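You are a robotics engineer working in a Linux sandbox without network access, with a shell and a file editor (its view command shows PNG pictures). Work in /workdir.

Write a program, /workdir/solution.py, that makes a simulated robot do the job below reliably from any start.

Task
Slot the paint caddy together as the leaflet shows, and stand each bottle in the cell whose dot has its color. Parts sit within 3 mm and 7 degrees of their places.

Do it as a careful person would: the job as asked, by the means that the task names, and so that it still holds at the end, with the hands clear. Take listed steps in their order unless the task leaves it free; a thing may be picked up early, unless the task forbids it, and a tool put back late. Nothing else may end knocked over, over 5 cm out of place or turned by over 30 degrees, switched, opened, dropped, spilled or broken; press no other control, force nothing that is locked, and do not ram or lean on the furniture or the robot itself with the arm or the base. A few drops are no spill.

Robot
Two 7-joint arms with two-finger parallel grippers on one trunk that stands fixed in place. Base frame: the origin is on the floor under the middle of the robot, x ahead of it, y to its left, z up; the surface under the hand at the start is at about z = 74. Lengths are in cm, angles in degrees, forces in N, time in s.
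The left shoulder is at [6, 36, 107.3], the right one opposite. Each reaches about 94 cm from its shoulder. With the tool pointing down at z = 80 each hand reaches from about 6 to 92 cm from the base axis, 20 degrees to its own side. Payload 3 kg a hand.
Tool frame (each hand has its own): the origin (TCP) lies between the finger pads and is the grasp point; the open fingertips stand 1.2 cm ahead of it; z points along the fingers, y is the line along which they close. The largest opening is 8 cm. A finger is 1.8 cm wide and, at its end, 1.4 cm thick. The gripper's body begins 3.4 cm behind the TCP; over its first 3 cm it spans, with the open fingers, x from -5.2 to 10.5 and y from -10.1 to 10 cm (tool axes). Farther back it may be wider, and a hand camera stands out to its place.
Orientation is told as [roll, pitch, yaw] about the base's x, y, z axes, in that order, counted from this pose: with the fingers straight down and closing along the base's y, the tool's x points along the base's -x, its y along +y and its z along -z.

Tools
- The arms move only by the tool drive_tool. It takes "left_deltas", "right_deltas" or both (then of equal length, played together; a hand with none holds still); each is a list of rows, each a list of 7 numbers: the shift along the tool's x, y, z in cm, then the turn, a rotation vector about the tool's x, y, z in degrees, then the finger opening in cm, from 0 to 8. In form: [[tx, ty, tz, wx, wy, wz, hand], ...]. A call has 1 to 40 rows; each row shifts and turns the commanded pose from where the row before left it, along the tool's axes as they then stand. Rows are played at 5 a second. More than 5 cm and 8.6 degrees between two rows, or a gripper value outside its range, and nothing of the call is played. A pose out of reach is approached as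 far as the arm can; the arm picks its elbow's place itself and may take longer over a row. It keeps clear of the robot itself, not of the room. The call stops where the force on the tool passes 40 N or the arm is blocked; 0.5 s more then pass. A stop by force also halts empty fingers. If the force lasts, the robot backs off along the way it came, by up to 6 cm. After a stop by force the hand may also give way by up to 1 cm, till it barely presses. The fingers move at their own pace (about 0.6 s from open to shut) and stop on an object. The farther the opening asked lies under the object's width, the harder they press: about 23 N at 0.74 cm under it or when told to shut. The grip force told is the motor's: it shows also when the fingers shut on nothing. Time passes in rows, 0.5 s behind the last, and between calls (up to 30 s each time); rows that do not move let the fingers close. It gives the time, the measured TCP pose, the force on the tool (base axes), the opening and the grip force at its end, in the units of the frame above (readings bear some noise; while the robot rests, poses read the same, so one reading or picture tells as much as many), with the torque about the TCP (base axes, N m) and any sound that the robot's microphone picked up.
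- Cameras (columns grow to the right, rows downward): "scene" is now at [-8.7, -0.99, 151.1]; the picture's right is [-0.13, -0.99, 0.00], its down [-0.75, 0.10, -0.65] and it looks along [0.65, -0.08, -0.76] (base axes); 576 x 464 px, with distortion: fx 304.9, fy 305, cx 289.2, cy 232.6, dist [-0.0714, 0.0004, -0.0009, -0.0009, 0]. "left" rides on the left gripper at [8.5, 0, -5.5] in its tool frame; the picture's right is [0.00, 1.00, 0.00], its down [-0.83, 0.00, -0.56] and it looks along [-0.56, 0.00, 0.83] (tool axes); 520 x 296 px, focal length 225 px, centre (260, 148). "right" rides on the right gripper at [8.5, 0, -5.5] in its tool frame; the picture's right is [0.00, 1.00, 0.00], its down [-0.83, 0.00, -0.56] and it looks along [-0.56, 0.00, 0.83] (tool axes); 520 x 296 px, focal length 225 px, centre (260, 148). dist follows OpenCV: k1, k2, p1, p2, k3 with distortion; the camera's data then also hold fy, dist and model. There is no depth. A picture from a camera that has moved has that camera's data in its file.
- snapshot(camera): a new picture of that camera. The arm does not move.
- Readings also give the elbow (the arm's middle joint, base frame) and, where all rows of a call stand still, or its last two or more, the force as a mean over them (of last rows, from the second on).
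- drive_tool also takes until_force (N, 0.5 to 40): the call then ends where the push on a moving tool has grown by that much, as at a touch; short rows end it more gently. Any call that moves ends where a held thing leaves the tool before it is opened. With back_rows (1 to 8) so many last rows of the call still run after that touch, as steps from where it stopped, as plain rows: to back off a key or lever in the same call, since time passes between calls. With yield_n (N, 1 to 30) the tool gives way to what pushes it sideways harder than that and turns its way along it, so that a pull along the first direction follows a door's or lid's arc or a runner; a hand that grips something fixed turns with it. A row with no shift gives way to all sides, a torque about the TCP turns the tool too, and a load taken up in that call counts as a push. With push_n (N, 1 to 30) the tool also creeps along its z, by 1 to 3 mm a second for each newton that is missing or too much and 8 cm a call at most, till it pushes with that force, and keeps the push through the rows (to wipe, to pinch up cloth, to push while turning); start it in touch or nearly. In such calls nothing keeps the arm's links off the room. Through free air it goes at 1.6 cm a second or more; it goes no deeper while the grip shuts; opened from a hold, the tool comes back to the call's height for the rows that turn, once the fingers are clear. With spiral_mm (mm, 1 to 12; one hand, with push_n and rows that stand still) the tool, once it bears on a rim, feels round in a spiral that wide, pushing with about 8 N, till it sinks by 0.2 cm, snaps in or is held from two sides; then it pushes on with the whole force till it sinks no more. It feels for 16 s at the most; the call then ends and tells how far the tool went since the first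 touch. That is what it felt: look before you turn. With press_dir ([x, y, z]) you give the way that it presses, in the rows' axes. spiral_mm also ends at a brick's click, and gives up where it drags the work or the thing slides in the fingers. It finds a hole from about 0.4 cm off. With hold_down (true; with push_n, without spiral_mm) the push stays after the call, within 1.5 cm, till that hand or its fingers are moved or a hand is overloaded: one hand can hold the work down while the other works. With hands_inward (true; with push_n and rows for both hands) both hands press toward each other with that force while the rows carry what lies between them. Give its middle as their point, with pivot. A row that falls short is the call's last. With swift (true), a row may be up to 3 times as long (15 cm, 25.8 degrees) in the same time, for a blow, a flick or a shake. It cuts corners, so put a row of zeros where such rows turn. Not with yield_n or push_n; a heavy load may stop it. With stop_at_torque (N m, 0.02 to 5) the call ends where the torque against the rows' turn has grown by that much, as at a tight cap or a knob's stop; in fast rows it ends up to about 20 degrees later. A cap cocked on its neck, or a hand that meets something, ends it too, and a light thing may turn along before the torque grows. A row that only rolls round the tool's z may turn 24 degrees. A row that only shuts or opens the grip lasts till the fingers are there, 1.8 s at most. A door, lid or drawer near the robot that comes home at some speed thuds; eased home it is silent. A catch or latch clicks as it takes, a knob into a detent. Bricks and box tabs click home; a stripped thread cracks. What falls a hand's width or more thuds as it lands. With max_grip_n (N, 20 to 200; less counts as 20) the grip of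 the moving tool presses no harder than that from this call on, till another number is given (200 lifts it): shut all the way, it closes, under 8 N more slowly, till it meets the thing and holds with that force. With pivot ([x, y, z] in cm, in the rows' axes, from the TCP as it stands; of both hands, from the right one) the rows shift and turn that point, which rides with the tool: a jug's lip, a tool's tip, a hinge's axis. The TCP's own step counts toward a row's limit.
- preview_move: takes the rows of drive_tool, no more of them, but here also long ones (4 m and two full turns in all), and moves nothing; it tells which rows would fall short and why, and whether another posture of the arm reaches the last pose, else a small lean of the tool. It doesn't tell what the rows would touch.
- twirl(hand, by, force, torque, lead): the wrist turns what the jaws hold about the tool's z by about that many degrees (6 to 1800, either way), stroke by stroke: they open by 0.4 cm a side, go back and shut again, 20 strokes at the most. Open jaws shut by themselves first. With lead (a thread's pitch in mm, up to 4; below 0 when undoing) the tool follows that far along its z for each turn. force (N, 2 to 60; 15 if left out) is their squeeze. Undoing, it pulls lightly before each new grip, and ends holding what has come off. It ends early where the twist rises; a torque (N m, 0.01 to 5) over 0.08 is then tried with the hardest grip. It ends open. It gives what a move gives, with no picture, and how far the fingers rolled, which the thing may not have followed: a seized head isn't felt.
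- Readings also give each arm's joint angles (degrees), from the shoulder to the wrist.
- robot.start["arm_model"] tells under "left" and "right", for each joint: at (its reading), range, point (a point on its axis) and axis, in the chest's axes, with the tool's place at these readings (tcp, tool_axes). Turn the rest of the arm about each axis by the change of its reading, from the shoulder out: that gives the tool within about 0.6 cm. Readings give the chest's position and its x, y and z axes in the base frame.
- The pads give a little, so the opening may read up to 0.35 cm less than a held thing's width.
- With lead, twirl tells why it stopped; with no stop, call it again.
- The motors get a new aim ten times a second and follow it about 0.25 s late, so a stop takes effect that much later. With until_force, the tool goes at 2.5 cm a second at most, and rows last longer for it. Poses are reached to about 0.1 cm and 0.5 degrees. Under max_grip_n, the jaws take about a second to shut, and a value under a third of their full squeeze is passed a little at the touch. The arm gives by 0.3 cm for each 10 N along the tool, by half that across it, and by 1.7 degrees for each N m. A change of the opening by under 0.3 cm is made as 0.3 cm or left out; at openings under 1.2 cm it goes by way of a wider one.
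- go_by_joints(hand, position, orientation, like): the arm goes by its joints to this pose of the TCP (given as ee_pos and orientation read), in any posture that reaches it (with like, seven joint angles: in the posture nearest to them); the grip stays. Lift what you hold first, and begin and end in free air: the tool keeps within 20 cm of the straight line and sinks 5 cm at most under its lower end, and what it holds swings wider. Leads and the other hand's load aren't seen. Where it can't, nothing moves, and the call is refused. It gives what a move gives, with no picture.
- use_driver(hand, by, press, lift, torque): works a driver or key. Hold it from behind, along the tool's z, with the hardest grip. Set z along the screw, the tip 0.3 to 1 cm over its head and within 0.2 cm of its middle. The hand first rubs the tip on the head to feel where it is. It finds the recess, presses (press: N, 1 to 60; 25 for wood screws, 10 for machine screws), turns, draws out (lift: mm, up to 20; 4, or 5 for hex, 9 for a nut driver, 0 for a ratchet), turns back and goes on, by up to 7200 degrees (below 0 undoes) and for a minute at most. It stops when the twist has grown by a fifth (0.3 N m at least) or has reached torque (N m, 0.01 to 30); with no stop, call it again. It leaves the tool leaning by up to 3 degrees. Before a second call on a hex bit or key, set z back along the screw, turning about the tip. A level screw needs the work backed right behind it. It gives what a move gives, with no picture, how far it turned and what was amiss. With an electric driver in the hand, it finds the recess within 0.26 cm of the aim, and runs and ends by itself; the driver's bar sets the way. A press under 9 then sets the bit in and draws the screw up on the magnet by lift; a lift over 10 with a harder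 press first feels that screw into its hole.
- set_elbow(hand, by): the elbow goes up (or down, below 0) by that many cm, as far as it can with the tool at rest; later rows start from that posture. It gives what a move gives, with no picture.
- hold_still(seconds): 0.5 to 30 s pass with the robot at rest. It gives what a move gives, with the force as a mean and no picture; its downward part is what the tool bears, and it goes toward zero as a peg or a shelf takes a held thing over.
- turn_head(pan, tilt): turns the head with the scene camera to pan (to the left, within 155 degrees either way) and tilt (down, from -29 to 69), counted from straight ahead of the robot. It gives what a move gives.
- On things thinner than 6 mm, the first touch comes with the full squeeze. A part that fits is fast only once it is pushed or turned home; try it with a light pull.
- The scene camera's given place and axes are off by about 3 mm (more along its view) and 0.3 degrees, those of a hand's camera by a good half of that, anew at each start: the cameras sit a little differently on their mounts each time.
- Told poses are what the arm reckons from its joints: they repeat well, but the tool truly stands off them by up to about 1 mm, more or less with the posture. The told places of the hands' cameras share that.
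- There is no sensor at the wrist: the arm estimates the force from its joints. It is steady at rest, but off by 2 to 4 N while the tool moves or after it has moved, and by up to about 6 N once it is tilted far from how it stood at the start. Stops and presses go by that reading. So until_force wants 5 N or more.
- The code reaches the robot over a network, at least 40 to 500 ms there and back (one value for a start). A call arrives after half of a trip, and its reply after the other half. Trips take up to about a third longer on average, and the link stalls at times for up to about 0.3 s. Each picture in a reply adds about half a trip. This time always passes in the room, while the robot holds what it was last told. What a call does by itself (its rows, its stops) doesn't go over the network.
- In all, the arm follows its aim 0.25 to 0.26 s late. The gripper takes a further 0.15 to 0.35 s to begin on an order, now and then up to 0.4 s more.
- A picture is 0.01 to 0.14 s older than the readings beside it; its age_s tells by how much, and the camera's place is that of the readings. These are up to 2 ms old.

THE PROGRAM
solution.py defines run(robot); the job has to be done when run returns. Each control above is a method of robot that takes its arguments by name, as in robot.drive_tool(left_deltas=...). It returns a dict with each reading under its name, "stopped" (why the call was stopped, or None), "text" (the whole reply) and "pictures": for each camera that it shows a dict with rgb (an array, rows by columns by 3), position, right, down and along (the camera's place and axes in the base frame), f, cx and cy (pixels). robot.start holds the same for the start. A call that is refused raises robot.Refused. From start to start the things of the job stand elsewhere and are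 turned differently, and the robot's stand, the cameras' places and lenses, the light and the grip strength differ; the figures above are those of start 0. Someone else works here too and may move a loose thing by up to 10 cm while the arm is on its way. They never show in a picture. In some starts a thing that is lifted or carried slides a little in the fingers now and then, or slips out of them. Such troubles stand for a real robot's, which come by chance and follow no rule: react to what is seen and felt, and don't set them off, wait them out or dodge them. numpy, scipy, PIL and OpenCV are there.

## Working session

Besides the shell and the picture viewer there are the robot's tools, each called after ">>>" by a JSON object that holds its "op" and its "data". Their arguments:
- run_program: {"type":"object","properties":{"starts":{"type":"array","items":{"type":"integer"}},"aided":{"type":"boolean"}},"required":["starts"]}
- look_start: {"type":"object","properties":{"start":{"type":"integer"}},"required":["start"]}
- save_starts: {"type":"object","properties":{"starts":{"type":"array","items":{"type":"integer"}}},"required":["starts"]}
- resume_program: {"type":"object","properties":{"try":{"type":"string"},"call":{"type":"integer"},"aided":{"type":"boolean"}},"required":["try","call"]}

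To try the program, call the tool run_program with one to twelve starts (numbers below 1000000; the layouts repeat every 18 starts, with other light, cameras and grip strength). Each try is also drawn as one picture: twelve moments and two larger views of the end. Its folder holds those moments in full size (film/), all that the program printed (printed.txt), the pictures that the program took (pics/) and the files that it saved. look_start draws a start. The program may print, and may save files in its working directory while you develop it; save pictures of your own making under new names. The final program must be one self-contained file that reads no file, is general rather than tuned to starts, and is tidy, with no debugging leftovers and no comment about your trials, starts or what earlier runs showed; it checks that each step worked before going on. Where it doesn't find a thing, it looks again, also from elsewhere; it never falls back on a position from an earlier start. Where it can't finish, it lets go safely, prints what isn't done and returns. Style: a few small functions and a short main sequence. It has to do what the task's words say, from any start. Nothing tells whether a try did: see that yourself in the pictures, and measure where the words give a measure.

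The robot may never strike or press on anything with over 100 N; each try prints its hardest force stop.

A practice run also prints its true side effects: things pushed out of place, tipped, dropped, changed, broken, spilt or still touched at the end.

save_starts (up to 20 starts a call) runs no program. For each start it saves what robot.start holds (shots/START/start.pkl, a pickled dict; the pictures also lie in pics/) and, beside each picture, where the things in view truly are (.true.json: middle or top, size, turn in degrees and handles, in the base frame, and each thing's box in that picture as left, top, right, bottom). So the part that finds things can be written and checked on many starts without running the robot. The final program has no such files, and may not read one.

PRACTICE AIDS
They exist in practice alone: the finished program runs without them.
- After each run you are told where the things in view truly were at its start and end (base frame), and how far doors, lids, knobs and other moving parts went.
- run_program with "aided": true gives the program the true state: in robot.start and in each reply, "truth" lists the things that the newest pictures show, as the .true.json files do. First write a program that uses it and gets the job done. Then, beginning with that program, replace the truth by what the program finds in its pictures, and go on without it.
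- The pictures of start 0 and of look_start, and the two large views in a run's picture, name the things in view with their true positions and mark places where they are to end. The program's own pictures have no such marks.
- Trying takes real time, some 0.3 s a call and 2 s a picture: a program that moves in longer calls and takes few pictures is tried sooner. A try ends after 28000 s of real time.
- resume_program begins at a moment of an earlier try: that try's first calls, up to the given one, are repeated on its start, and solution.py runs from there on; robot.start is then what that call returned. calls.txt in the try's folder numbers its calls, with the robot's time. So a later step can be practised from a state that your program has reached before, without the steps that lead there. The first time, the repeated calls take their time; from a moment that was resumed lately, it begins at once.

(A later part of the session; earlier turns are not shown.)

```bash
cd /workdir; cat dev/p3_vision.py dev/p4_find.py
```

```text
# ---------------------------------------------------------------- pictures

CAMERA = pose((8.5, 0, -5.5), Y * -34.22) @ spin(Z, 90)
FINGER = [grid((-1.1, 1.1), (-0.1, 1.6), (-0.8, 1.4)).reshape(-1, 3),
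          np.vstack([grid((-1.2, 1.2), (0.6, 1.7), [-0.5]), grid((-1.4, 1.4), (0.7, 3.0), [-3.6])]).reshape(-1, 3)]


class View:
    """A hand camera's picture, with the camera's pose and the pixels that the fingers hide."""

    def __init__(self, picture, mount, opening):
        self.rgb = cv2.GaussianBlur(picture['rgb'].astype(np.float32), (0, 0), 0.6)
        self.f, self.centre = picture['f'], np.array([picture['cx'], picture['cy']]) - 0.5
        told = np.eye(4)
        axes = np.column_stack([picture[k] for k in ('right', 'down', 'along')])
        told[:3, :3], told[:3, 3] = Rotation.from_matrix(axes).as_matrix(), picture['position']
        self.told, self.pose, self.tool = told, told @ mount, told @ inv(CAMERA)
        shade = np.log(cv2.GaussianBlur(self.rgb, (0, 0), 0.6) + 25)
        self.slopes = [cv2.Sobel(shade, -1, 1 - k, k, scale=1 / 8) for k in (0, 1)]
        self.free = np.zeros(self.rgb.shape[:2], np.uint8)
        self.free[3:-3, 3:-3] = 1
        for sign, part in itertools.product((1, -1), FINGER):
            corners = apply(self.tool, (part + Y * opening / 2) * (1, sign, 1))
            cv2.fillConvexPoly(self.free, cv2.convexHull(self.project(corners).round().astype(np.int32)), 0)

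    @property
    def eye(self):
        return self.pose[:3, 3]

    def project(self, points):
        p = (points - self.eye) @ self.pose[:3, :3]
        return np.clip(self.centre + self.f * p[..., :2] / np.maximum(p[..., 2:], 0.01), -5000, 5000)

    def read(self, pixels, image):
        at = pixels.reshape(-1, pixels.shape[-2], 2).astype(np.float32)
        values = cv2.remap(image, at, None, cv2.INTER_LINEAR, borderMode=cv2.BORDER_REPLICATE)
        return values.reshape(pixels.shape[:-1] + image.shape[2:])

    def colours(self, points):
        return self.read(self.project(points), self.rgb)

    def rise(self, pixels, ways):
        """How fast each colour brightens at the pixels along the ways."""
        return sum(self.read(pixels, slope) * ways[..., k, None] for k, slope in enumerate(self.slopes))

    def sees(self, points, things=(), margin=0.1):
        seen = self.read(self.project(points), self.free) > 0
        for thing in things:
            seen[seen] = ~thing.hides(points[seen], self.eye, margin)
        return seen


def outline_of(view, things, others):
    """The edges of the things that the view should show, given what else is in the way."""
    table = np.vstack([moved(t.pose, t.shape.outline(apply(inv(t.pose), view.eye))) for t in things])
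    table = table[view.sees(table[:, :3], others)]
    return table[view.sees(table[:, :3], things, -0.04)] if len(table) else table


def normals(view, table):
    """The way across each edge in the picture."""
    at, ahead, out = (view.project(table[:, :3] + 0.02 * way) for way in (0, table[:, 3:6], table[:, 6:9]))
    normal = unit(ahead - at)[:, ::-1] * (1, -1)
    return normal * np.where(np.sum(normal * (out - at), 1) < 0, -1, 1)[:, None]


def find_edges(view, table, span):
    """Seeks each edge within span pixels. Gives the pixels found, the normals there and how clear each edge is."""
    at, normal, tones = view.project(table[:, :3]), normals(view, table), table[:, 9:]
    steps = np.arange(-span - 1.25, span + 1.3, 0.25)
    line = view.read(at[:, None] + steps[:, None] * normal[:, None], view.rgb)
    change = line[:, 8:] - line[:, :-8]
    rise = np.where(tones != 0, tones * change.sum(-1) / 3 ** 0.5, norm(change))
    steps = steps[4:-4]
    peaks = (rise[:, 1:-1] >= rise[:, :-2]) & (rise[:, 1:-1] > rise[:, 2:])
    best = np.argmax(peaks * np.maximum(rise[:, 1:-1], 0) / (1 + (steps[1:-1] / span) ** 2), 1)
    rows = np.arange(len(at))
    a, b, c = (rise[rows, best + k] for k in range(3))
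    offset = steps[best + 1] + 0.125 * np.clip((a - c) / np.minimum(a - 2 * b + c, -1e-6), -1, 1)
    contrast = np.maximum(b, 0) / (norm(line[rows, best + 5]) + 25)
    return at + offset[:, None] * normal, normal, peaks[rows, best] * np.clip(contrast / 0.15 - 0.2, 0, 1)


def fit(things, views, spread, others=(), spans=(4, 2.5, 1.5, 1.5), mount=False):
    """Moves the things as one until their outline lies on the edges in the views.

    spread says how far the first may be off along and about its own axes. With mount, the camera's seat
    on the hand is corrected too. Gives the first thing's new pose and the share of the outline found."""
    spread = np.r_[spread, 0.3, [0.2] * 3 * mount, [0.25] * 3 * mount] + 1e-6
    start, seats = things[0].pose, [view.pose for view in views]
    state, share = np.zeros(len(spread)), 0.0

    def place(s):
        for view, seat in zip(views, seats):
            view.pose = seat @ pose(s[7:10], s[10:13]) if mount else seat
        return start @ pose(s[:3], s[3:6])

    def misses(s):
        T = place(s)
        return np.concatenate([np.sum((view.project(apply(T, points)) - pixels) * normal, 1) + s[6] * tone
                               for view, points, tone, pixels, normal, _ in found])

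    for span in spans:
        T, found = place(state), []
        for view in views:
            table = outline_of(view, [Thing(t.shape, T @ inv(start) @ t.pose) for t in things], others)
            if len(table) > 8:
                found.append((view, apply(inv(T), table[:, :3]), table[:, 9], *find_edges(view, table, span)))
        if not found:
            return start, 0.0
        clear, miss = np.concatenate([f[-1] for f in found]), misses(state)
        slope = np.column_stack([(misses(state + 1e-3 * d) - miss) / 1e-3 for d in np.eye(len(state))])
        step = np.zeros(len(state))
        for scale in span * np.array([0.8, 0.5, 0.35, 0.3]):
            weight = 2 * clear / (1 + ((miss + slope @ step) / scale) ** 2) ** 2
            step = -np.linalg.solve(slope.T * weight @ slope + np.diag(spread ** -2.0),
                                    slope.T * weight @ miss + state / spread ** 2)
        state += step
        share = np.sum(clear * (np.abs(miss + slope @ step) < 0.8)) / (len(clear) + 10)
    fit.rms = np.sqrt(np.sum(weight * (miss + slope @ step) ** 2) / (weight.sum() + 1e-9)); fit.state = state; fit.n = len(clear)  # DEV
    return place(state), share


def scan(thing, views, moves, others=(), costs=0):
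    """The best of these small moves of a thing in its own frame, as a score and the moved thing."""
    poses, total, count = thing.pose @ moves, np.zeros(len(moves)), 30
    for view in views:
        table = outline_of(view, [thing], others)
        table = table[::len(table) // 160 + 1]
        if len(table):
            points = apply(inv(thing.pose), table[:, :3]) @ poses[:, :3, :3].transpose(0, 2, 1) + poses[:, None, :3, 3]
            normal, at = normals(view, table), view.project(points)
            across, aside = view.rise(at, normal), view.rise(at, normal[:, ::-1] * (1, -1))
            rise = np.where(table[:, 9] != 0, table[:, 9] * across.sum(-1) / 3 ** 0.5, norm(across))
            total += np.clip((rise - norm(aside)) / 0.12, -0.3, 1).sum(1)
            count += len(table)
    scores = total / count - costs
    return scores.max(), Thing(thing.shape, poses[scores.argmax()])


# ---------------------------------------------------------------- finding things on the table

CELL = 0.2
PLAN = grid(np.arange(15, 110, CELL), np.arange(-80, 65, CELL), [0])[:, :, 0]


def line_map(views, z, known):
    """A map of the edges at height z that no known thing covers: complex numbers with twice the edge's direction."""
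    total, count, points = 0, 0, np.vstack([thing.cloud for thing in known] + [np.empty((0, 3))])
    for view in views:
        covered = np.zeros_like(view.free)
        columns, rows = np.clip(view.project(points[points[:, 2] > z]).round(), 0, np.subtract(covered.shape[::-1], 1)).astype(int).T
        covered[rows, columns] = 1
        at, free = view.project(PLAN + Z * z), np.uint8(view.free > cv2.dilate(covered, np.ones((5, 5))))
        shade = np.log(view.read(at, view.rgb) + 25)
        seen = view.read(at, free) * np.minimum(35 / norm(PLAN + Z * z - view.eye), 1) ** 2
        slope = cv2.Sobel(shade, -1, 0, 1) + 1j * cv2.Sobel(shade, -1, 1, 0)
        doubled = -np.sum(slope ** 2, -1)
        total, count = total + seen * doubled / (np.abs(doubled) + 0.3), count + seen
    return total / (count + 1)


def matches(lines, points, ways, weights, z, count, yaws):
    """The poses at height z at which a flat figure of edges matches a line map best, the best first."""
    size = int(norm(points[:, :2]).max() / CELL) + 4
    parts = [cv2.GaussianBlur(part.astype(np.float32), (0, 0), 0.7) for part in (lines.real, lines.imag)]
    best, turn = np.full(lines.shape, -9, np.float32), np.zeros(lines.shape)
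    for yaw in yaws:
        kernel = np.zeros((2 * size + 1,) * 2, complex)
        cells = (apply(spin(Z, yaw), points)[:, :2] / CELL).round().astype(int) + size
        np.add.at(kernel, tuple(cells.T), weights * ((ways[:, 0] + 1j * ways[:, 1]) * np.exp(1j * np.radians(yaw))) ** 2)
        match = sum(cv2.filter2D(part, -1, k.astype(np.float32)) for part, k in zip(parts, (kernel.real, kernel.imag)))
        turn[match > best], best = yaw, np.maximum(match, best)
    peaks = np.argwhere(best == cv2.dilate(best, np.ones((9, 9))))
    peaks = peaks[np.argsort(-best[tuple(peaks.T)])[:count]]
    return [flat(*PLAN[i, j, :2], z, turn[i, j]) for i, j in peaks]


LYING = pose((-5, 0, 1.7), Y * 90)


def guesses(shape, views, known, level, lying):
    """Rough poses at which a thing may stand or lie on a level, by the figure that it shows from above."""
    levels = (TABLE, MAT) if level == MAT else (level,)
    if shape is BASE:
        return matches(line_map(views, level, known), BASE.table[:, :3], BASE.table[:, 3:6], 1, FLOOR, 5, range(-90, 90, 3))
    if shape is BOTTLE and lying:
        sides = along(rectangle(-1, 0, 4, 1.85), 0.1), along(rectangle(4, 0, 1, 1.3), 0.1)
        found = matches(line_map(views, np.mean(levels) + 1.7, known), *map(np.vstack, zip(*sides)), 1, 0, 40, range(0, 360, 5))
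        return [shifted(T, Z * z) @ LYING for T in found for z in levels]
    if shape is BOTTLE:
        rings = np.vstack([ring(1.25, 60), ring(0.95, 40)])
        return [T for z in levels for T in matches(line_map(views, z + 10, known), rings, unit(np.cross(Z, rings)), 1, z, 25, [0])]
    rim = grid(np.arange(-shape.top / 2 - 2, shape.top / 2 + 2.01, 0.1), (-THICK / 2, THICK / 2), [0]).reshape(-1, 3)
    weights = np.where(np.abs(rim[:, 0]) < shape.top / 2, 1, -1)
    return matches(line_map(views, level + shape.height, known), rim, np.tile(X, (len(rim), 1)), weights, level, 60, range(-90, 90, 2))


def tint(colour, white):
    """A colour's hue and lightness next to a white that lies in the same light."""
    ratio = np.minimum(colour / (white + 1), 1.2)
    return np.r_[(ratio - ratio.mean()) / (ratio.max() + 0.15), 0.7 * ratio.mean()]


def dot_tints(base, views):
    spots = [apply(base, ring(0.6, 8) + (x, y, 0)) for x, y in CELLS]
    colours = np.array([np.median(np.vstack([view.colours(p)[view.sees(p)] for view in views]), 0) for p in spots])
    return np.array([tint(colour, colours[colours.min(1).argmax()]) for colour in colours])


def paint(bottle, views, others):
    """The tint of a bottle's body, or None if no view shows it with a white cap."""
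    tints = []
    for view in views:
        eye = apply(inv(bottle.pose), view.eye)
        turns = [bottle.pose @ spin(Z, np.degrees(np.arctan2(eye[1], eye[0])) + a) for a in (-30, -10, 10, 30)]
        body, cap = (np.vstack([apply(T, block((r, r), (0, 0), span)) for T in turns])
                     for r, span in ((1.7, (5, 6.8)), (1.25, (8.4, 9.4))))
        body, cap = (view.colours(p)[view.sees(p, others)] for p in (body, cap))
        if norm(eye[:2]) > 6 and min(len(body), len(cap)) > 8:
            white = np.median(cap, 0)
            tints.append(np.r_[tint(np.median(body, 0), white), white.min() / white.max()])
    return np.median(tints, 0) if tints else None


def seek(thing, views, others, reach, step=0.3):
    """The thing moved level, by up to reach along its x, to where the views show it best, with the score."""
    steps = grid(np.arange(-reach, reach + 0.01, step), step * np.arange(-3, 4), [0]).reshape(-1, 3)
    return scan(thing, views, shifts(steps if thing.upright else steps @ LYING[:3, :3]), others)


def presence(thing, views, others):
    """How well the views show a thing just where it is thought to be."""
    return scan(thing, views, shifts(block((-0.1, 0.1), (-0.1, 0.1), (-0.1, 0.1), step=0.1)), others)[0]


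def refine(thing, views, others):
    """How surely the views show a thing near this pose, and the thing where they show it."""
    thing = seek(seek(thing, views, others, 0.9)[1], views, others, 0.5, 0.1)[1]
    spread = [0.4, 0.4, 0.1, 0, 0, 2] if thing.upright else [0.15, 0.4, 0.4, 4, 0, 0]
    T, share = fit([thing], views, spread, others, spans=(3, 2, 1.5))
    return min(presence(Thing(thing.shape, T), views, others), share), Thing(thing.shape, T)


def overlap(thing, others):
    """Whether a good part of a thing lies in any of the others. It may lie flat on the base."""
    gaps = (other.shape.gap(apply(inv(other.pose), thing.cloud[::7])) + 0.4 * (other.shape is BASE)
            for other in others if norm(other.middle - thing.middle) < 26)
    return any(np.mean(gap < 0.05) > 0.12 for gap in gaps)


def candidates(shape, count, views, known, level, lying):
    """Guesses, each with how sure it is, where so many things of this shape stand or lie on a level."""
    rough = [seek(Thing(shape, T), views, known if level > MAT else (), 0.9 if shape is BOTTLE else 3) for T in guesses(shape, views, known, level, lying)]
    tried = []
    for _, thing in sorted(rough, key=lambda result: -result[0]):
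        if len(tried) < count and all(norm(thing.middle - other.middle) > 0.7 for other in tried) and not overlap(thing, known):
            tried.append(thing)
    return [(refine if level == MAT else settle)(thing, views, known) for thing in tried]


# ---------------------------------------------------------------- finding things that have fallen

def frames(at, ways, ups):
    """Poses at these places whose z runs along the ways and whose y is as near to the ups as it can be."""
    at, z, ups = np.broadcast_arrays(at, unit(ways), ups)
    x = unit(np.cross(ups, z))
    poses = shifts(at)
    poses[:, :3, :3] = np.stack([x, np.cross(z, x), z], -1)
    return poses


class Sketch:
    """The straight edges in a view, but for those of known things and those in an earlier view from the same place."""

    def __init__(self, view, known, earlier=None):
        explained = np.zeros_like(view.free)
        for pixel in view.project(outline_of(view, known, ())[:, :3]):
            cv2.circle(explained, pixel.round().astype(int), 2, 1, -1)
        shade = np.clip(90 * np.log(view.rgb.mean(-1) / 25 + 1), 0, 255).astype(np.uint8)
        ends = cv2.createLineSegmentDetector(quant=1.0).detect(shade)[0].reshape(-1, 2, 2)
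        pixels, normal = np.linspace(ends[:, 0], ends[:, 1], 9, axis=1), unit(ends[:, 1:] - ends[:, :1])[..., ::-1] * (1, -1)
        fresh = view.read(pixels, np.uint8(view.free > explained)) > 0
        if earlier:
            now = view.rise(pixels, normal)
            changes = [norm(earlier.rise(pixels + step * normal, normal) - now) for step in (-1, -0.5, 0, 0.5, 1)]
            fresh &= np.min(changes, 0) > 0.4 * norm(now)
        ends = ends[fresh.mean(1) > 0.4]
        lengths, self.image = norm(ends[:, 1] - ends[:, 0]), np.zeros((*shade.shape, 2), np.float32)
        for a, b in ends[np.argsort(lengths)]:
            doubled = complex(*unit(b - a)) ** 2
            cv2.line(self.image, a.round().astype(int), b.round().astype(int), (doubled.real, doubled.imag), 2)
        self.view, self.image = view, cv2.GaussianBlur(self.image, (0, 0), 1) * view.free[..., None]
        pixels = (ends[lengths > 12] - view.centre) / view.f
        self.rays = np.dstack([pixels, np.ones(pixels.shape[:2])]) @ view.pose[:3, :3].T
        self.planes = unit(np.cross(self.rays[:, 0], self.rays[:, 1]))

    def agreement(self, points, ways):
        """For each row of points on edges, the share that lies on the sketch and runs the same way."""
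        at = self.view.project(points)
        (u, v), drawn = np.moveaxis(unit(self.view.project(points + 0.1 * ways) - at), -1, 0), self.view.read(at, self.image)
        return np.mean(np.maximum(drawn[..., 0] * (u * u - v * v) + drawn[..., 1] * 2 * u * v, 0) ** 2, -1)


def crossings(a, b):
    """The ends in space of each edge of sketch a, for each edge of sketch b that can be the same one."""
    i, j = np.nonzero(np.abs(a.planes @ b.planes.T - 0.2) < 0.79)
    ends = [p.view.eye + p.rays[m] * ((q.planes[n] @ (q.view.eye - p.view.eye))[:, None]
                                      / np.einsum('ikc,ic->ik', p.rays[m], q.planes[n]))[..., None]
            for p, m, q, n in ((a, i, b, j), (b, j, a, i))]
    lengths, heights = norm(ends[0][:, 1] - ends[0][:, 0]), ends[0][..., 2]
    return ends[0][(np.abs(lengths - 14) < 12) & (norm(ends[0] - ends[1]).sum(1) < lengths)
                   & (heights.min(1) > TABLE - 0.2) & (heights.max(1) < FLOOR + HANDLE.height + 1)]


def lines_in(sketches, where, count=200):
    """The edges in space that the sketches show best, among those whose middles pass the test where."""
    ends = np.vstack([crossings(a, b) for a, b in itertools.permutations(sketches, 2)])
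    ends = ends[where(ends.mean(1))][:30000]
    points, ways = np.linspace(ends[:, 0], ends[:, 1], 10, axis=1), ends[:, 1:] - ends[:, :1]
    support = (sum(sketch.agreement(points, unit(ways)) for sketch in sketches) - 1) * norm(ways[:, 0]) ** 0.5
    ends, lines = ends[np.argsort(-support)], []
    while len(ends) and len(lines) < count:
        lines.append(ends[0])
        ends = ends[norm(ends - ends[0]).max(1) > 0.8]
    return lines


def poses_on(line, shape):
    """The poses in which one of a shape's long edges lies on a line and shares an end with it."""
    rolls = np.array([spin(Z, roll) for roll in range(0, 360, 12 if shape is BOTTLE else 4)])
    rims = shape.rims[norm(shape.rims[:, 1] - shape.rims[:, 0]) > norm(line[1] - line[0]) - 1]
    rims = np.vstack([rims, rims[:, ::-1]])
    lines = np.array([line, line[::-1]])
    starts, corners = frames(lines[:, 0], lines[:, 1] - lines[:, 0], Z + 0.01 * X), frames(rims[:, 0], rims[:, 1] - rims[:, 0], Y)
    poses = (starts[:, None, None] @ rolls[:, None] @ inv(corners)).reshape(-1, 4, 4)
    lowest = np.min(poses[:, 2, :3] @ shape.figure[0].T, 1) + poses[:, 2, 3]
    return poses[(lowest > TABLE - 0.3) & (poses[:, 2, 1] > -0.4)]


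def settle(thing, views, others):
    """How surely the views show a thing near this pose, however it is turned, and the thing where they show it."""
    T, share = fit([thing], views, [0.4, 0.4, 0.4, 4, 4, 4 * (thing.shape is not BOTTLE)], others, spans=(4, 3, 2, 1.5, 1.5))
    if thing.shape is BOTTLE:
        T = frames(T[None, :3, 3], T[:3, 2], np.cross(Z + 0.01 * X, T[:3, 2]))[0]
    return min(presence(Thing(thing.shape, T), views, others), share), Thing(thing.shape, T, fallen=True)


def strays(shape, sketches, lines, known, count=16):
    """Guesses, each with how sure it is, where a thing of this shape lies or leans."""
    rough = []
    for poses in filter(len, (poses_on(line, shape) for line in lines)):
        scores = 0
        for sketch in sketches:
            turned = frames(poses[:, :3, 3], poses[:, :3, 2], sketch.view.eye - poses[:, :3, 3]) if shape is BOTTLE else poses
            points, ways = (column @ turned[:, :3, :3].transpose(0, 2, 1) for column in shape.figure)
            scores += sketch.agreement(points + turned[:, None, :3, 3], ways)
        rough += [(scores[k], Thing(shape, poses[k])) for k in np.argsort(-scores)[:2]]
    tried = []
    for _, thing in sorted(rough, key=lambda result: -result[0]):
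        if len(tried) < count and all(np.abs(thing.pose - other.pose)[:3, 2:].max() > 0.6 for other in tried) and not overlap(thing, known):
            tried.append(thing)
    strays.rough = sorted([r[0] for r in rough])[::-1][:10]  # DEV
    return [settle(thing, [sketch.view for sketch in sketches], known) for thing in tried]
```

```bash
cd /workdir; cat dev/p5_hand.py dev/p6_bench.py
```

```text
# ---------------------------------------------------------------- the hands

def shell(*spans, step):
    """Points on the faces of a box."""
    points = block(*spans, step=step)
    return points[np.any(np.isclose(points[..., None], np.array(spans)), (1, 2))]


BODY = np.vstack([shell(*box, step=0.7) for box in (
    ((-1.8, 1.8), (-10, 10), (-6, -3.4)), ((-3, 3), (-10, 10), (-10, -6)), ((-5.2, -2.8), (-1.6, 1.6), (-8.3, -4.2)),
    ((3, 8), (-1.5, 1.5), (-10, -6.4)), ((7.6, 11), (-2.2, 2.2), (-8.3, -4.8)), ((-6, 6), (-6, 6), (-14, -11)))])
JAW = np.vstack([shell(*box, step=0.4) for box in (
    ((-0.9, 0.9), (0, 1.4), (-0.6, 1.2)), ((-1, 1), (0.5, 2.1), (-2, -0.6)), ((-1.2, 1.2), (0.5, 2.8), (-3.4, -2)))])


def hand_cloud(opening):
    return np.vstack([BODY] + [(JAW + Y * opening / 2) * (1, sign, 1) for sign in (1, -1)])


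class Relief:
    """A map of how high some things reach, widened and raised by each of three margins."""

    def __init__(self, things, ground=MAT):
        heights = np.full(PLAN.shape[:2], ground, np.float32)
        for cloud in (thing.cloud for thing in things):
            np.maximum.at(heights, self.cells(cloud), cloud[:, 2])
        discs = {m: cv2.getStructuringElement(cv2.MORPH_ELLIPSE, (2 * round(m / CELL) + 1,) * 2) for m in (0.2, 0.6, 1.6)}
        self.maps = {margin: cv2.dilate(heights, disc) + margin for margin, disc in discs.items()}

    @staticmethod
    def cells(points):
        return tuple(np.clip((points[:, :2] - PLAN[0, 0, :2]) / CELL + 0.5, 0, np.subtract(PLAN.shape[:2], 1)).astype(int).T)

    def lift(self, points, margin):
        """How far the points have to rise to keep that margin."""
        return (self.maps[margin][self.cells(points)] - points[:, 2]).max()

    def crowding(self, points):
        """A cost for coming near the things; infinite for touching them."""
        if self.lift(points, 0.2) > 0:
            return np.inf
        return 2 * np.clip(self.lift(points, 0.6), 0, 1) + 0.5 * np.clip(self.lift(points, 1.6), 0, 1)


class Hand:
    """One arm with its gripper and camera."""

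    def __init__(self, robot, side):
        self.robot, self.side, self.sign = robot, side, 1 if side == 'left' else -1
        self.reply, self.opening, self.mount = robot.start, 8.0, np.eye(4)
        self.pose, self.failed = self.measured, []
        self.load, self.taken, self.change, self.origin = None, None, None, None
        joint = self.reply['arm_model'][side]['point'][0]
        self.shoulder = self.reply['chest position'] + joint @ np.array(self.reply['chest axes'])

    @property
    def measured(self):
        T = np.eye(4)
        T[:3, :3] = Rotation.from_euler('xyz', self.reply[self.side + '_orientation'], degrees=True).as_matrix()
        return shifted(T @ DOWN, self.reply[self.side + '_ee_pos'])

    @property
    def width(self):
        return self.reply[self.side + '_width']

    @property
    def held(self):
        return Thing(self.load.shape, self.pose @ self.load.pose)

    def angles(self, T):
        """A tool pose's tilt as a rotation vector, its yaw, and the yaw in the middle of the wrist's range."""
        tilt = unit(np.cross(T[:3, 2], Z)) * np.degrees(np.arccos(np.clip(-T[2, 2], -1, 1)))
        way = T[:3, 3] - self.shoulder
        middle = np.degrees(np.arctan2(way[1], way[0])) - 45 * self.sign
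        return tilt, middle + (yaw_of(pose(turn=-tilt) @ T @ DOWN) - middle + 180) % 360 - 180, middle

    def stretch(self, T, rise=8):
        """How far the wrist is from the shoulder at a tool pose, or on rising from it."""
        arms = T[:3, 3] - 21 * T[:3, 2] + np.outer((0, rise), Z) - self.shoulder
        return np.hypot(arms @ T[:3, 2], norm(np.cross(arms, T[:3, 2])) - 8.8).max()

    def bend(self, T):
        """About how far the fingers point below the line of the forearm at a tool pose."""
        out = unit((T[:3, 3] - self.shoulder) * (1, 1, 0))
        lean = np.arctan2(T[:3, 2] @ out, -T[2, 2])
        arm = T[:3, 3] - 21 * T[:3, 2] - 8.8 * (np.cos(lean) * out + np.sin(lean) * Z) - self.shoulder
        corner = np.arccos(min((arm @ arm + 39.3 ** 2 - 32.7 ** 2) / (2 * 39.3 * norm(arm)), 1))
        return 78 - np.degrees(lean + corner - np.arcsin(arm[2] / norm(arm)))

    def effort(self, T):
        """A cost for reaching a tool pose: higher where that has gone wrong before, infinite out of reach."""
        stretch, (_, yaw, middle) = self.stretch(T), self.angles(T)
        if not 30 < stretch < 71.5 or abs(yaw - middle) > 148 or self.bend(T) < -23:
            return np.inf
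        doubts = sum(np.abs(T - failed)[:3, :3].max() < 0.15 and norm((T - failed)[:3, 3]) < 2 for failed in self.failed)
        return max(stretch - 66, 0) ** 2 / 8 + stretch / 50 + ((yaw - middle) / 150) ** 2 + 8 * T[2, 1] ** 2 + 3 * doubts

    def within_reach(self, T):
        """A tool pose, leant outward as far as it takes to reach it."""
        axis = unit(np.cross(T[:3, 3] - self.shoulder, Z)) @ T[:3, :3]
        poses = [T @ spin(axis, lean) for lean in range(0, 31, 3)]
        return next((T for T in poses if self.stretch(T, 0) < 70.5), poses[-1])

    def order(self, control, **arguments):
        try:
            self.reply = control(**arguments)
        except self.robot.Refused as refusal:
            self.pose = self.measured
            raise Trouble(f'the {self.side} arm refused a move') from refusal

    def drive(self, rows, **options):
        """Plays rows and tells why they were cut short, if they were."""
        for k in range(0, len(rows), 40):
            part = [[float(v) for v in (*row, self.opening)] for row in rows[k:k + 40]]
            self.order(self.robot.drive_tool, **{self.side + '_deltas': part}, **options)
            if self.reply['stopped']:
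                self.pose = self.measured
                break
        if self.load and self.width < 0.15:
            name, self.load = self.load.shape.name, None
            raise Trouble(f'the {name} slipped out of the fingers')
        return self.reply['stopped']

    def move(self, *goals, step=4.0, until_force=None):
        """Goes straight from goal to goal. With until_force, tells whether a touch ended the move."""
        rows = []
        for goal in goals:
            shift, turn = goal[:3, 3] - self.pose[:3, 3], turn_of(inv(self.pose) @ goal)
            count = int(np.ceil(max(norm(shift) / step, norm(turn) / max(2 * step, 3), 1e-3)))
            rows += [np.r_[shift @ (self.pose @ pose(turn=turn * k / count))[:3, :3], turn] / count for k in range(count)]
            self.pose = goal
        if until_force and self.drive(rows, until_force=until_force):
            return True
        if not until_force and self.drive(rows + [np.zeros(6)] * 2):
            raise Trouble(f'the {self.side} hand was stopped on its way')
        if norm(self.measured[:3, 3] - self.pose[:3, 3]) > 1.5:
            self.pose = self.measured
            raise Trouble(f'the {self.side} hand did not get where it should')
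        return False

    def travel(self, goal, relief):
        """Goes up, across and down to a goal, clear of what the relief holds; a load goes low and slowly."""
        a, b = (np.r_[T[:3, 3], np.hstack(self.angles(T)[:2])] for T in (self.pose, goal))
        count = int(max(norm((b - a)[:2]) / 3, norm((b - a)[3:]) / 7)) + 2
        path = [pose(s[:3], s[3:6]) @ spin(Z, s[6]) @ DOWN for s in np.linspace(a, b, count)]
        points = np.vstack([hand_cloud(max(self.opening, self.width))] + ([self.load.cloud] if self.load else []))
        needs = [T[2, 3] + relief.lift(apply(T, points), 1.6) for T in path]
        needs = maximum_filter1d(needs, 3) + 0.8 if self.load else np.full(count, max(needs))
        arch = np.minimum(np.maximum.accumulate(needs), np.maximum.accumulate(needs[::-1])[::-1])
        heights = np.maximum(arch, np.linspace(a[2], b[2], count))
        path = [self.within_reach(shifted(T, Z * (z - T[2, 3]))) for T, z in zip(path, heights)]
        for leg in np.array_split(path + [goal], int(norm((b - a)[3:]) / 50) + 1):
            self.raise_elbow()
            self.move(*leg, step=self.load.shape.pace if self.load else 4)

    def raise_elbow(self):
        """Brings the elbow back up once the upper arm has twisted it aside, toward the wall or the other arm."""
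        if abs(self.reply[self.side + '_joint angles'][2]) > 15:
            before = self.measured, self.reply[self.side + '_joint angles']  # DEV
            self.order(self.robot.set_elbow, hand=self.side, by=30)
            note('  elbow', self.side, np.round(before[1]), np.round(self.reply[self.side + '_joint angles']), rel(inv(before[0]) @ self.measured))  # DEV

    def grip(self, opening):
        self.opening = opening
        self.drive([np.zeros(6)])

    def look(self):
        view = View(self.robot.snapshot(camera=self.side)['pictures'][self.side], self.mount, self.width)
        self.pose = view.tool
        return view


# ---------------------------------------------------------------- what is known of the table

def tool(x, y, z, yaw=0.0, pitch=0.0):
    return flat(x, y, z, yaw) @ spin(Y, pitch) @ DOWN


# Where the hands look from: which hand, the tool's place from the base's middle, its height, yaw and pitch.
OVER_TABLE = ((0, -4, 2, 100, 0, -10), (0, 0, 24, 100, 75, 0), (0, -4, 27, 100, 0, 0), (0, 0, 32, 100, -80, 0),
              (1, -12, 0, 104, 0, 10), (1, 2, -4, 100, 90, 0), (1, -12, -22, 104, 0, 10), (1, 4, -24, 104, 0, 0),
              (1, 4, -42, 104, 0, 0), (1, -10, -42, 104, 0, 10))
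# The shapes to search for, and whether they lie.
STANCES = (HANDLE, False), (DIVIDER, False), (SIDE, False), (BOTTLE, False), (BOTTLE, True)


class Bench:
    """The caddy as far as it is built, the parts that are still loose, and the two hands."""

    def __init__(self, robot):
        self.hands = Hand(robot, 'left'), Hand(robot, 'right')
        self.base, self.home, self.dots, self.area = None, np.zeros(3), None, None
        self.loose, self.filled, self.racks, self.phantoms = [], [], [], []
        self.first_views, self.known = {}, False
        self.seats = ([Thing(DIVIDER, flat(0, y, -GROOVE)) for y in SLOTS[::-1]]
                      + [Thing(SIDE, flat(x, 0, 0, 90)) for x in (PITCH, -PITCH)] + [Thing(HANDLE, flat(0, 0, 0, 90))]
                      + [Thing(BOTTLE, flat(x, y, 0)) for x, y in CELLS])

    def seated(self, seat):
        return Thing(seat.shape, self.base @ seat.pose)

    def caddy(self, *but):
        return [Thing(BASE, self.base)] + [self.seated(seat) for seat in self.filled if seat not in but]

    def things(self, *but):
        return self.caddy(*but) + [thing for thing in self.racks + self.loose if thing not in but]

    def open_seats(self, shape=None):
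        return [seat for seat in self.seats if seat not in self.filled and shape in (None, seat.shape)]

    def missing(self, shape=None):
        about = self.loose + [hand.load for hand in self.hands if hand.load]
        return len(self.open_seats(shape)) - sum(shape in (None, thing.shape) for thing in about)

    def inside(self, point):
        """How far a point lies inside the rectangle that the parts on the mat took up at first."""
        return np.min(np.minimum(point[..., :2] - self.area[0], self.area[1] - point[..., :2]), -1)

    def relief(self, *but):
        """The heights of all else, where a part whose place is not known may be anywhere."""
        if not self.known:
            return Relief([], FLOOR + HANDLE.height)
        lost = [FLOOR + shape.height for shape, _ in STANCES if self.missing(shape) > 0]
        return Relief(self.things(*but), max(lost, default=MAT))

    def other(self, hand):
        return self.hands[hand is self.hands[0]]

    def park(self, hand):
        goal = tool(46, self.home[1] + 44 * hand.sign, 106)
        if norm(hand.pose[:3, 3] - goal[:3, 3]) > 1:
            hand.travel(goal, self.relief())

    def call(self, hand, goal):
        """Brings a hand to a goal, with the other one out of the way."""
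        self.park(self.other(hand))
        hand.travel(goal, self.relief())

    def look_from(self, hand, x, y, z, yaw=0.0, pitch=0.0):
        """A view from a place told from where the base was at first, or from as near to it as the arm comes."""
        goal = tool(self.home[0] + x, self.home[1] + y, z, 0, pitch)
        middle = hand.angles(goal)[2]
        goal = tool(*goal[:3, 3], np.clip(yaw, middle - 140, middle + 140), pitch)
        while hand.stretch(goal) > 69:
            goal = shifted(goal, unit(hand.shoulder - goal[:3, 3]) * (1, 1, 0))
        self.call(hand, goal)
        return hand.look()

    def locate(self):
        """Finds the base from high up, and on it how each camera sits on its hand."""
        for x in (46, 58, 36):
            for hand in self.hands:
                hand.travel(tool(x, 24 * hand.sign, 112), self.relief())
            share = self.find_caddy([hand.look() for hand in self.hands])
            note('base', rel(self.base), share)  # DEV
            if share > 0.5:
                break
        else:
            raise Trouble('the base was not found')
        self.home = self.base[:3, 3]
        for hand in self.hands[::-1]:
            views = [self.look_from(hand, -6, 0, 96, yaw) for yaw in (70 * hand.sign, -80 * hand.sign, 0)]
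            level = flat(*self.base[:2, 3], FLOOR, yaw_of(self.base))
            self.base, share = fit([Thing(BASE, level)], views, [1, 1, 0, 0, 0, 3], spans=(6, 4, 2.5, 1.5, 1.5), mount=True)
            if share < 0.5:
                raise Trouble('the base was not seen clearly')
            hand.mount = inv(views[0].told) @ views[0].pose
            note('mount', rel(hand.mount), 'base', rel(self.base), share)  # DEV
        self.dots = dot_tints(self.base, views)

    def survey(self):
        """Looks over the table, checks what is built and finds the other parts; if need be from elsewhere too."""
        self.known, views, earlier = False, [], []
        if self.dots is None:
            self.locate()
        for shift in (0, 5, -4):
            more = [self.look_from(self.hands[k], x + shift, y - shift, *rest) for k, x, y, *rest in OVER_TABLE]
            views, earlier = views + more, earlier + self.first_views.get(shift, [None] * len(more))
            dump(self, views, earlier)  # DEV
            self.take_stock(views, earlier)
            if self.area is None:
                self.first_views[shift] = more
            if not self.missing():
                break
        self.known = True
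        if self.area is None:
            feet = np.vstack([thing.cloud for thing in self.things() if thing.upright and thing.pose[2, 3] > MAT - 0.4])
            self.area = feet[:, :2].min(0), feet[:, :2].max(0)
            self.racks = [Thing(Rack(thing.shape), flat(*thing.pose[:2, 3], MAT, yaw_of(thing.pose)))
                          for thing in self.loose if thing.shape is not BOTTLE]

    def take_stock(self, views, earlier):
        """Forgets the parts that are no longer where they were, and searches for them."""
        self.find_caddy(views)
        seen = [(settle if thing.fallen else refine)(thing, views, self.things(thing)) for thing in self.loose]
        note('loose', ' '.join('%s%.2f' % (t.shape.name[0], s) for s, t in seen))  # DEV
        self.loose = [thing for sure, thing in seen if sure > 0.34]
        self.search(views, earlier)
        self.find_caddy(views)
        self.follow_caddy(views, self.loose)
        seen, missing = {seat: self.in_seat(seat, views) for seat in self.filled}, self.missing()
        note('seats', ' '.join('%s%.2f' % ('' if self.sits(t, seat) else '!' + str(rel(inv(self.seated(seat).pose) @ t.pose)), s) for seat, (s, t) in seen.items()))  # DEV
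        for seat, (sure, thing) in seen.items():
            if sure < 0.22:
                self.filled.remove(seat)
            elif not self.sits(thing, seat) and not self.locked(seat):
                self.filled.remove(seat)
                self.loose.append(thing)
        if self.missing() > missing:
            self.search(views, earlier)
        self.match_paints(views)

    def find_caddy(self, views):
        """Finds the caddy where it was, or else anywhere. Gives the share of its outline that shows."""
        def fitted(base):
            parts = [Thing(BASE, base)] + [Thing(seat.shape, base @ seat.pose) for seat in self.filled]
            return fit(parts, views, [1, 1, 0.1, 0, 0, 3], self.loose, spans=(6, 4, 2, 1.5))

        results = [(None, -1) if self.base is None else fitted(self.base)]
        if results[0][1] < 0.5:
            results += [fitted(T) for level in (FLOOR, FLOOR + SIDE.height) for T in guesses(BASE, views, (), level, False)]
        base, share = max(results, key=lambda result: result[1])
        self.base = base if share > 0.25 or self.base is None else self.base
        note('find_caddy', self.base[:3, 3], ' '.join('%.2f' % r[1] for r in results))  # DEV
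        return share

    def in_seat(self, seat, views):
        """How surely the views show a part in or just over a seat, and the part where they show it."""
        if seat.shape is BOTTLE:
            moves = shifts(block((-0.3, 0.3), (-0.3, 0.3), (0, 0), step=0.15))
        else:
            rises, leans = np.arange(0, 1.7, 0.2), range(-9, 10, 3) if seat.shape is DIVIDER else [0]
            moves = np.array([pose(Z * (a + b) / 2, (lean, np.degrees((a - b) / seat.shape.length), 0))
                              for a, b, lean in itertools.product(rises, rises, leans)])
        costs = 0.08 * moves[:, 2, 3] + 0.2 * np.abs(moves[:, 2, 1])
        sure, thing = scan(self.seated(seat), views, moves, self.things(seat), costs)
        return sure, Thing(thing.shape, thing.pose, fallen=True)

    def locked(self, seat):
        """Whether other parts in the caddy keep this one from being taken out."""
        return any(other.shape is not DIVIDER and (seat.shape is DIVIDER or other.shape is BOTTLE) for other in self.filled)

    def search(self, views, earlier):
        """Finds the missing parts on the table, and once the work has begun also wherever they may have fallen."""
        def on_level(level, shape, lying):
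            found = candidates(shape, self.missing(shape) + (14 if level == MAT else 4), views, self.things(), level, lying)
            return [(sure - 0.04 - 0.1 * lying, thing) for sure, thing in found
                    if shape is BOTTLE or abs(thing.middle[0] - self.home[0]) < 17]

        def wanted():
            return ((shape, lying) for shape, lying in STANCES if self.missing(shape) > 0)

        doubtful = []
        for stance in wanted():
            found = on_level(MAT, *stance)
            self.accept(found, 0.48 if self.racks else 0.36)
            doubtful += found
        if self.missing() and self.racks:
            sketches = [Sketch(view, self.things(), before) for view, before in zip(views, earlier)]
            lines = lines_in(sketches, lambda points: (self.inside(points) > -14)
                             & (points[:, 2] - MAT < np.maximum(18 + 3 * self.inside(points), 4)))
            found = [self.in_seat(seat, views) for seat in self.open_seats() if self.missing(seat.shape) > 0]
            found += [result for shape, lying in wanted() if not lying for result in strays(shape, sketches, lines, self.things())]
            self.accept(found, 0.55)
            found += [result for stance in wanted() for level in (FLOOR, FLOOR + NOTCH, FLOOR + SIDE.height)
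                      for result in on_level(level, *stance)]
            self.accept(found + doubtful, 0.36)

    def accept(self, found, least):
        """Adds the surest of some finds to the loose parts. Those that a closer look did not bear out count less."""
        found = [(sure - 0.1 * sum(overlap(thing, [phantom]) for phantom in self.phantoms), thing) for sure, thing in found]
        found = sorted(found, key=lambda result: -result[0])
        took = []  # DEV
        for sure, thing in found:
            if sure > least and self.missing(thing.shape) > 0 and not overlap(thing, self.things()):
                self.loose.append(thing)
                took.append(thing)  # DEV
                if self.racks: note('  found', thing.shape.name, '%.2f' % sure, thing.middle - self.home, thing.pose[:3, 2], thing.pose[:3, 1], true_error(thing))  # DEV
        note('accept', found and found[0][1].shape.name, ' '.join('%s%.2f' % ('*' * (t in took), s) for s, t in found[:len(took) + 3]))  # DEV

    def match_paints(self, views):
        """Gives each loose bottle the open cell whose dot is most like its paint."""
        tints = {thing: paint(thing, views, self.things(thing)) for thing in self.loose if thing.shape is BOTTLE}
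        bottles, seats = [thing for thing in tints if tints[thing] is not None], self.open_seats(BOTTLE)
        if bottles:
            dots = self.dots[[self.seats[-len(CELLS):].index(seat) for seat in seats]]
            unlike = norm(np.array([tints[bottle][:4] for bottle in bottles])[:, None] - dots)
            for i, j in zip(*linear_sum_assignment(unlike ** 2)):
                bottles[i].seat = seats[j]
            note('paints', [(self.seats.index(b.seat) - 9, *(b.middle - self.base[:3, 3])[:2].round().astype(int).tolist()) for b in bottles], unlike[linear_sum_assignment(unlike ** 2)])  # DEV
        for thing, seat in itertools.product(list(self.loose), self.open_seats()):
            if thing.shape is seat.shape and (thing.shape is not BOTTLE or thing.seat is seat) and self.sits(thing, seat):
                self.loose.remove(thing)
                self.filled.append(seat)

    def sits(self, thing, seat):
        """Whether a thing is home in a seat."""
        T = inv(self.seated(seat).pose) @ thing.pose
        if thing.shape is BOTTLE:
            return norm(T[:2, 3]) < 1 and abs(T[2, 3]) < 0.5 and T[2, 2] > 0.99
        return norm(T[:3, 3]) < 0.3 and abs(T[2, 0]) * thing.shape.length < 0.4 and min(abs(T[0, 0]), T[2, 2]) > 0.996

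    def follow_caddy(self, views, others):
        """Corrects the caddy's pose by some views."""
        self.base = flat(*self.base[:2, 3], FLOOR, yaw_of(self.base))
        T, share = fit(self.caddy(), views, [0.4, 0.4, 0.12, 0.15, 0.15, 1], others)
        note('  caddy', rel(inv(self.base) @ T), '%.2f n %d' % (share, fit.n))  # DEV
        if share < 0.3:
            raise Trouble('the caddy is not where it was')
        self.base = T
```

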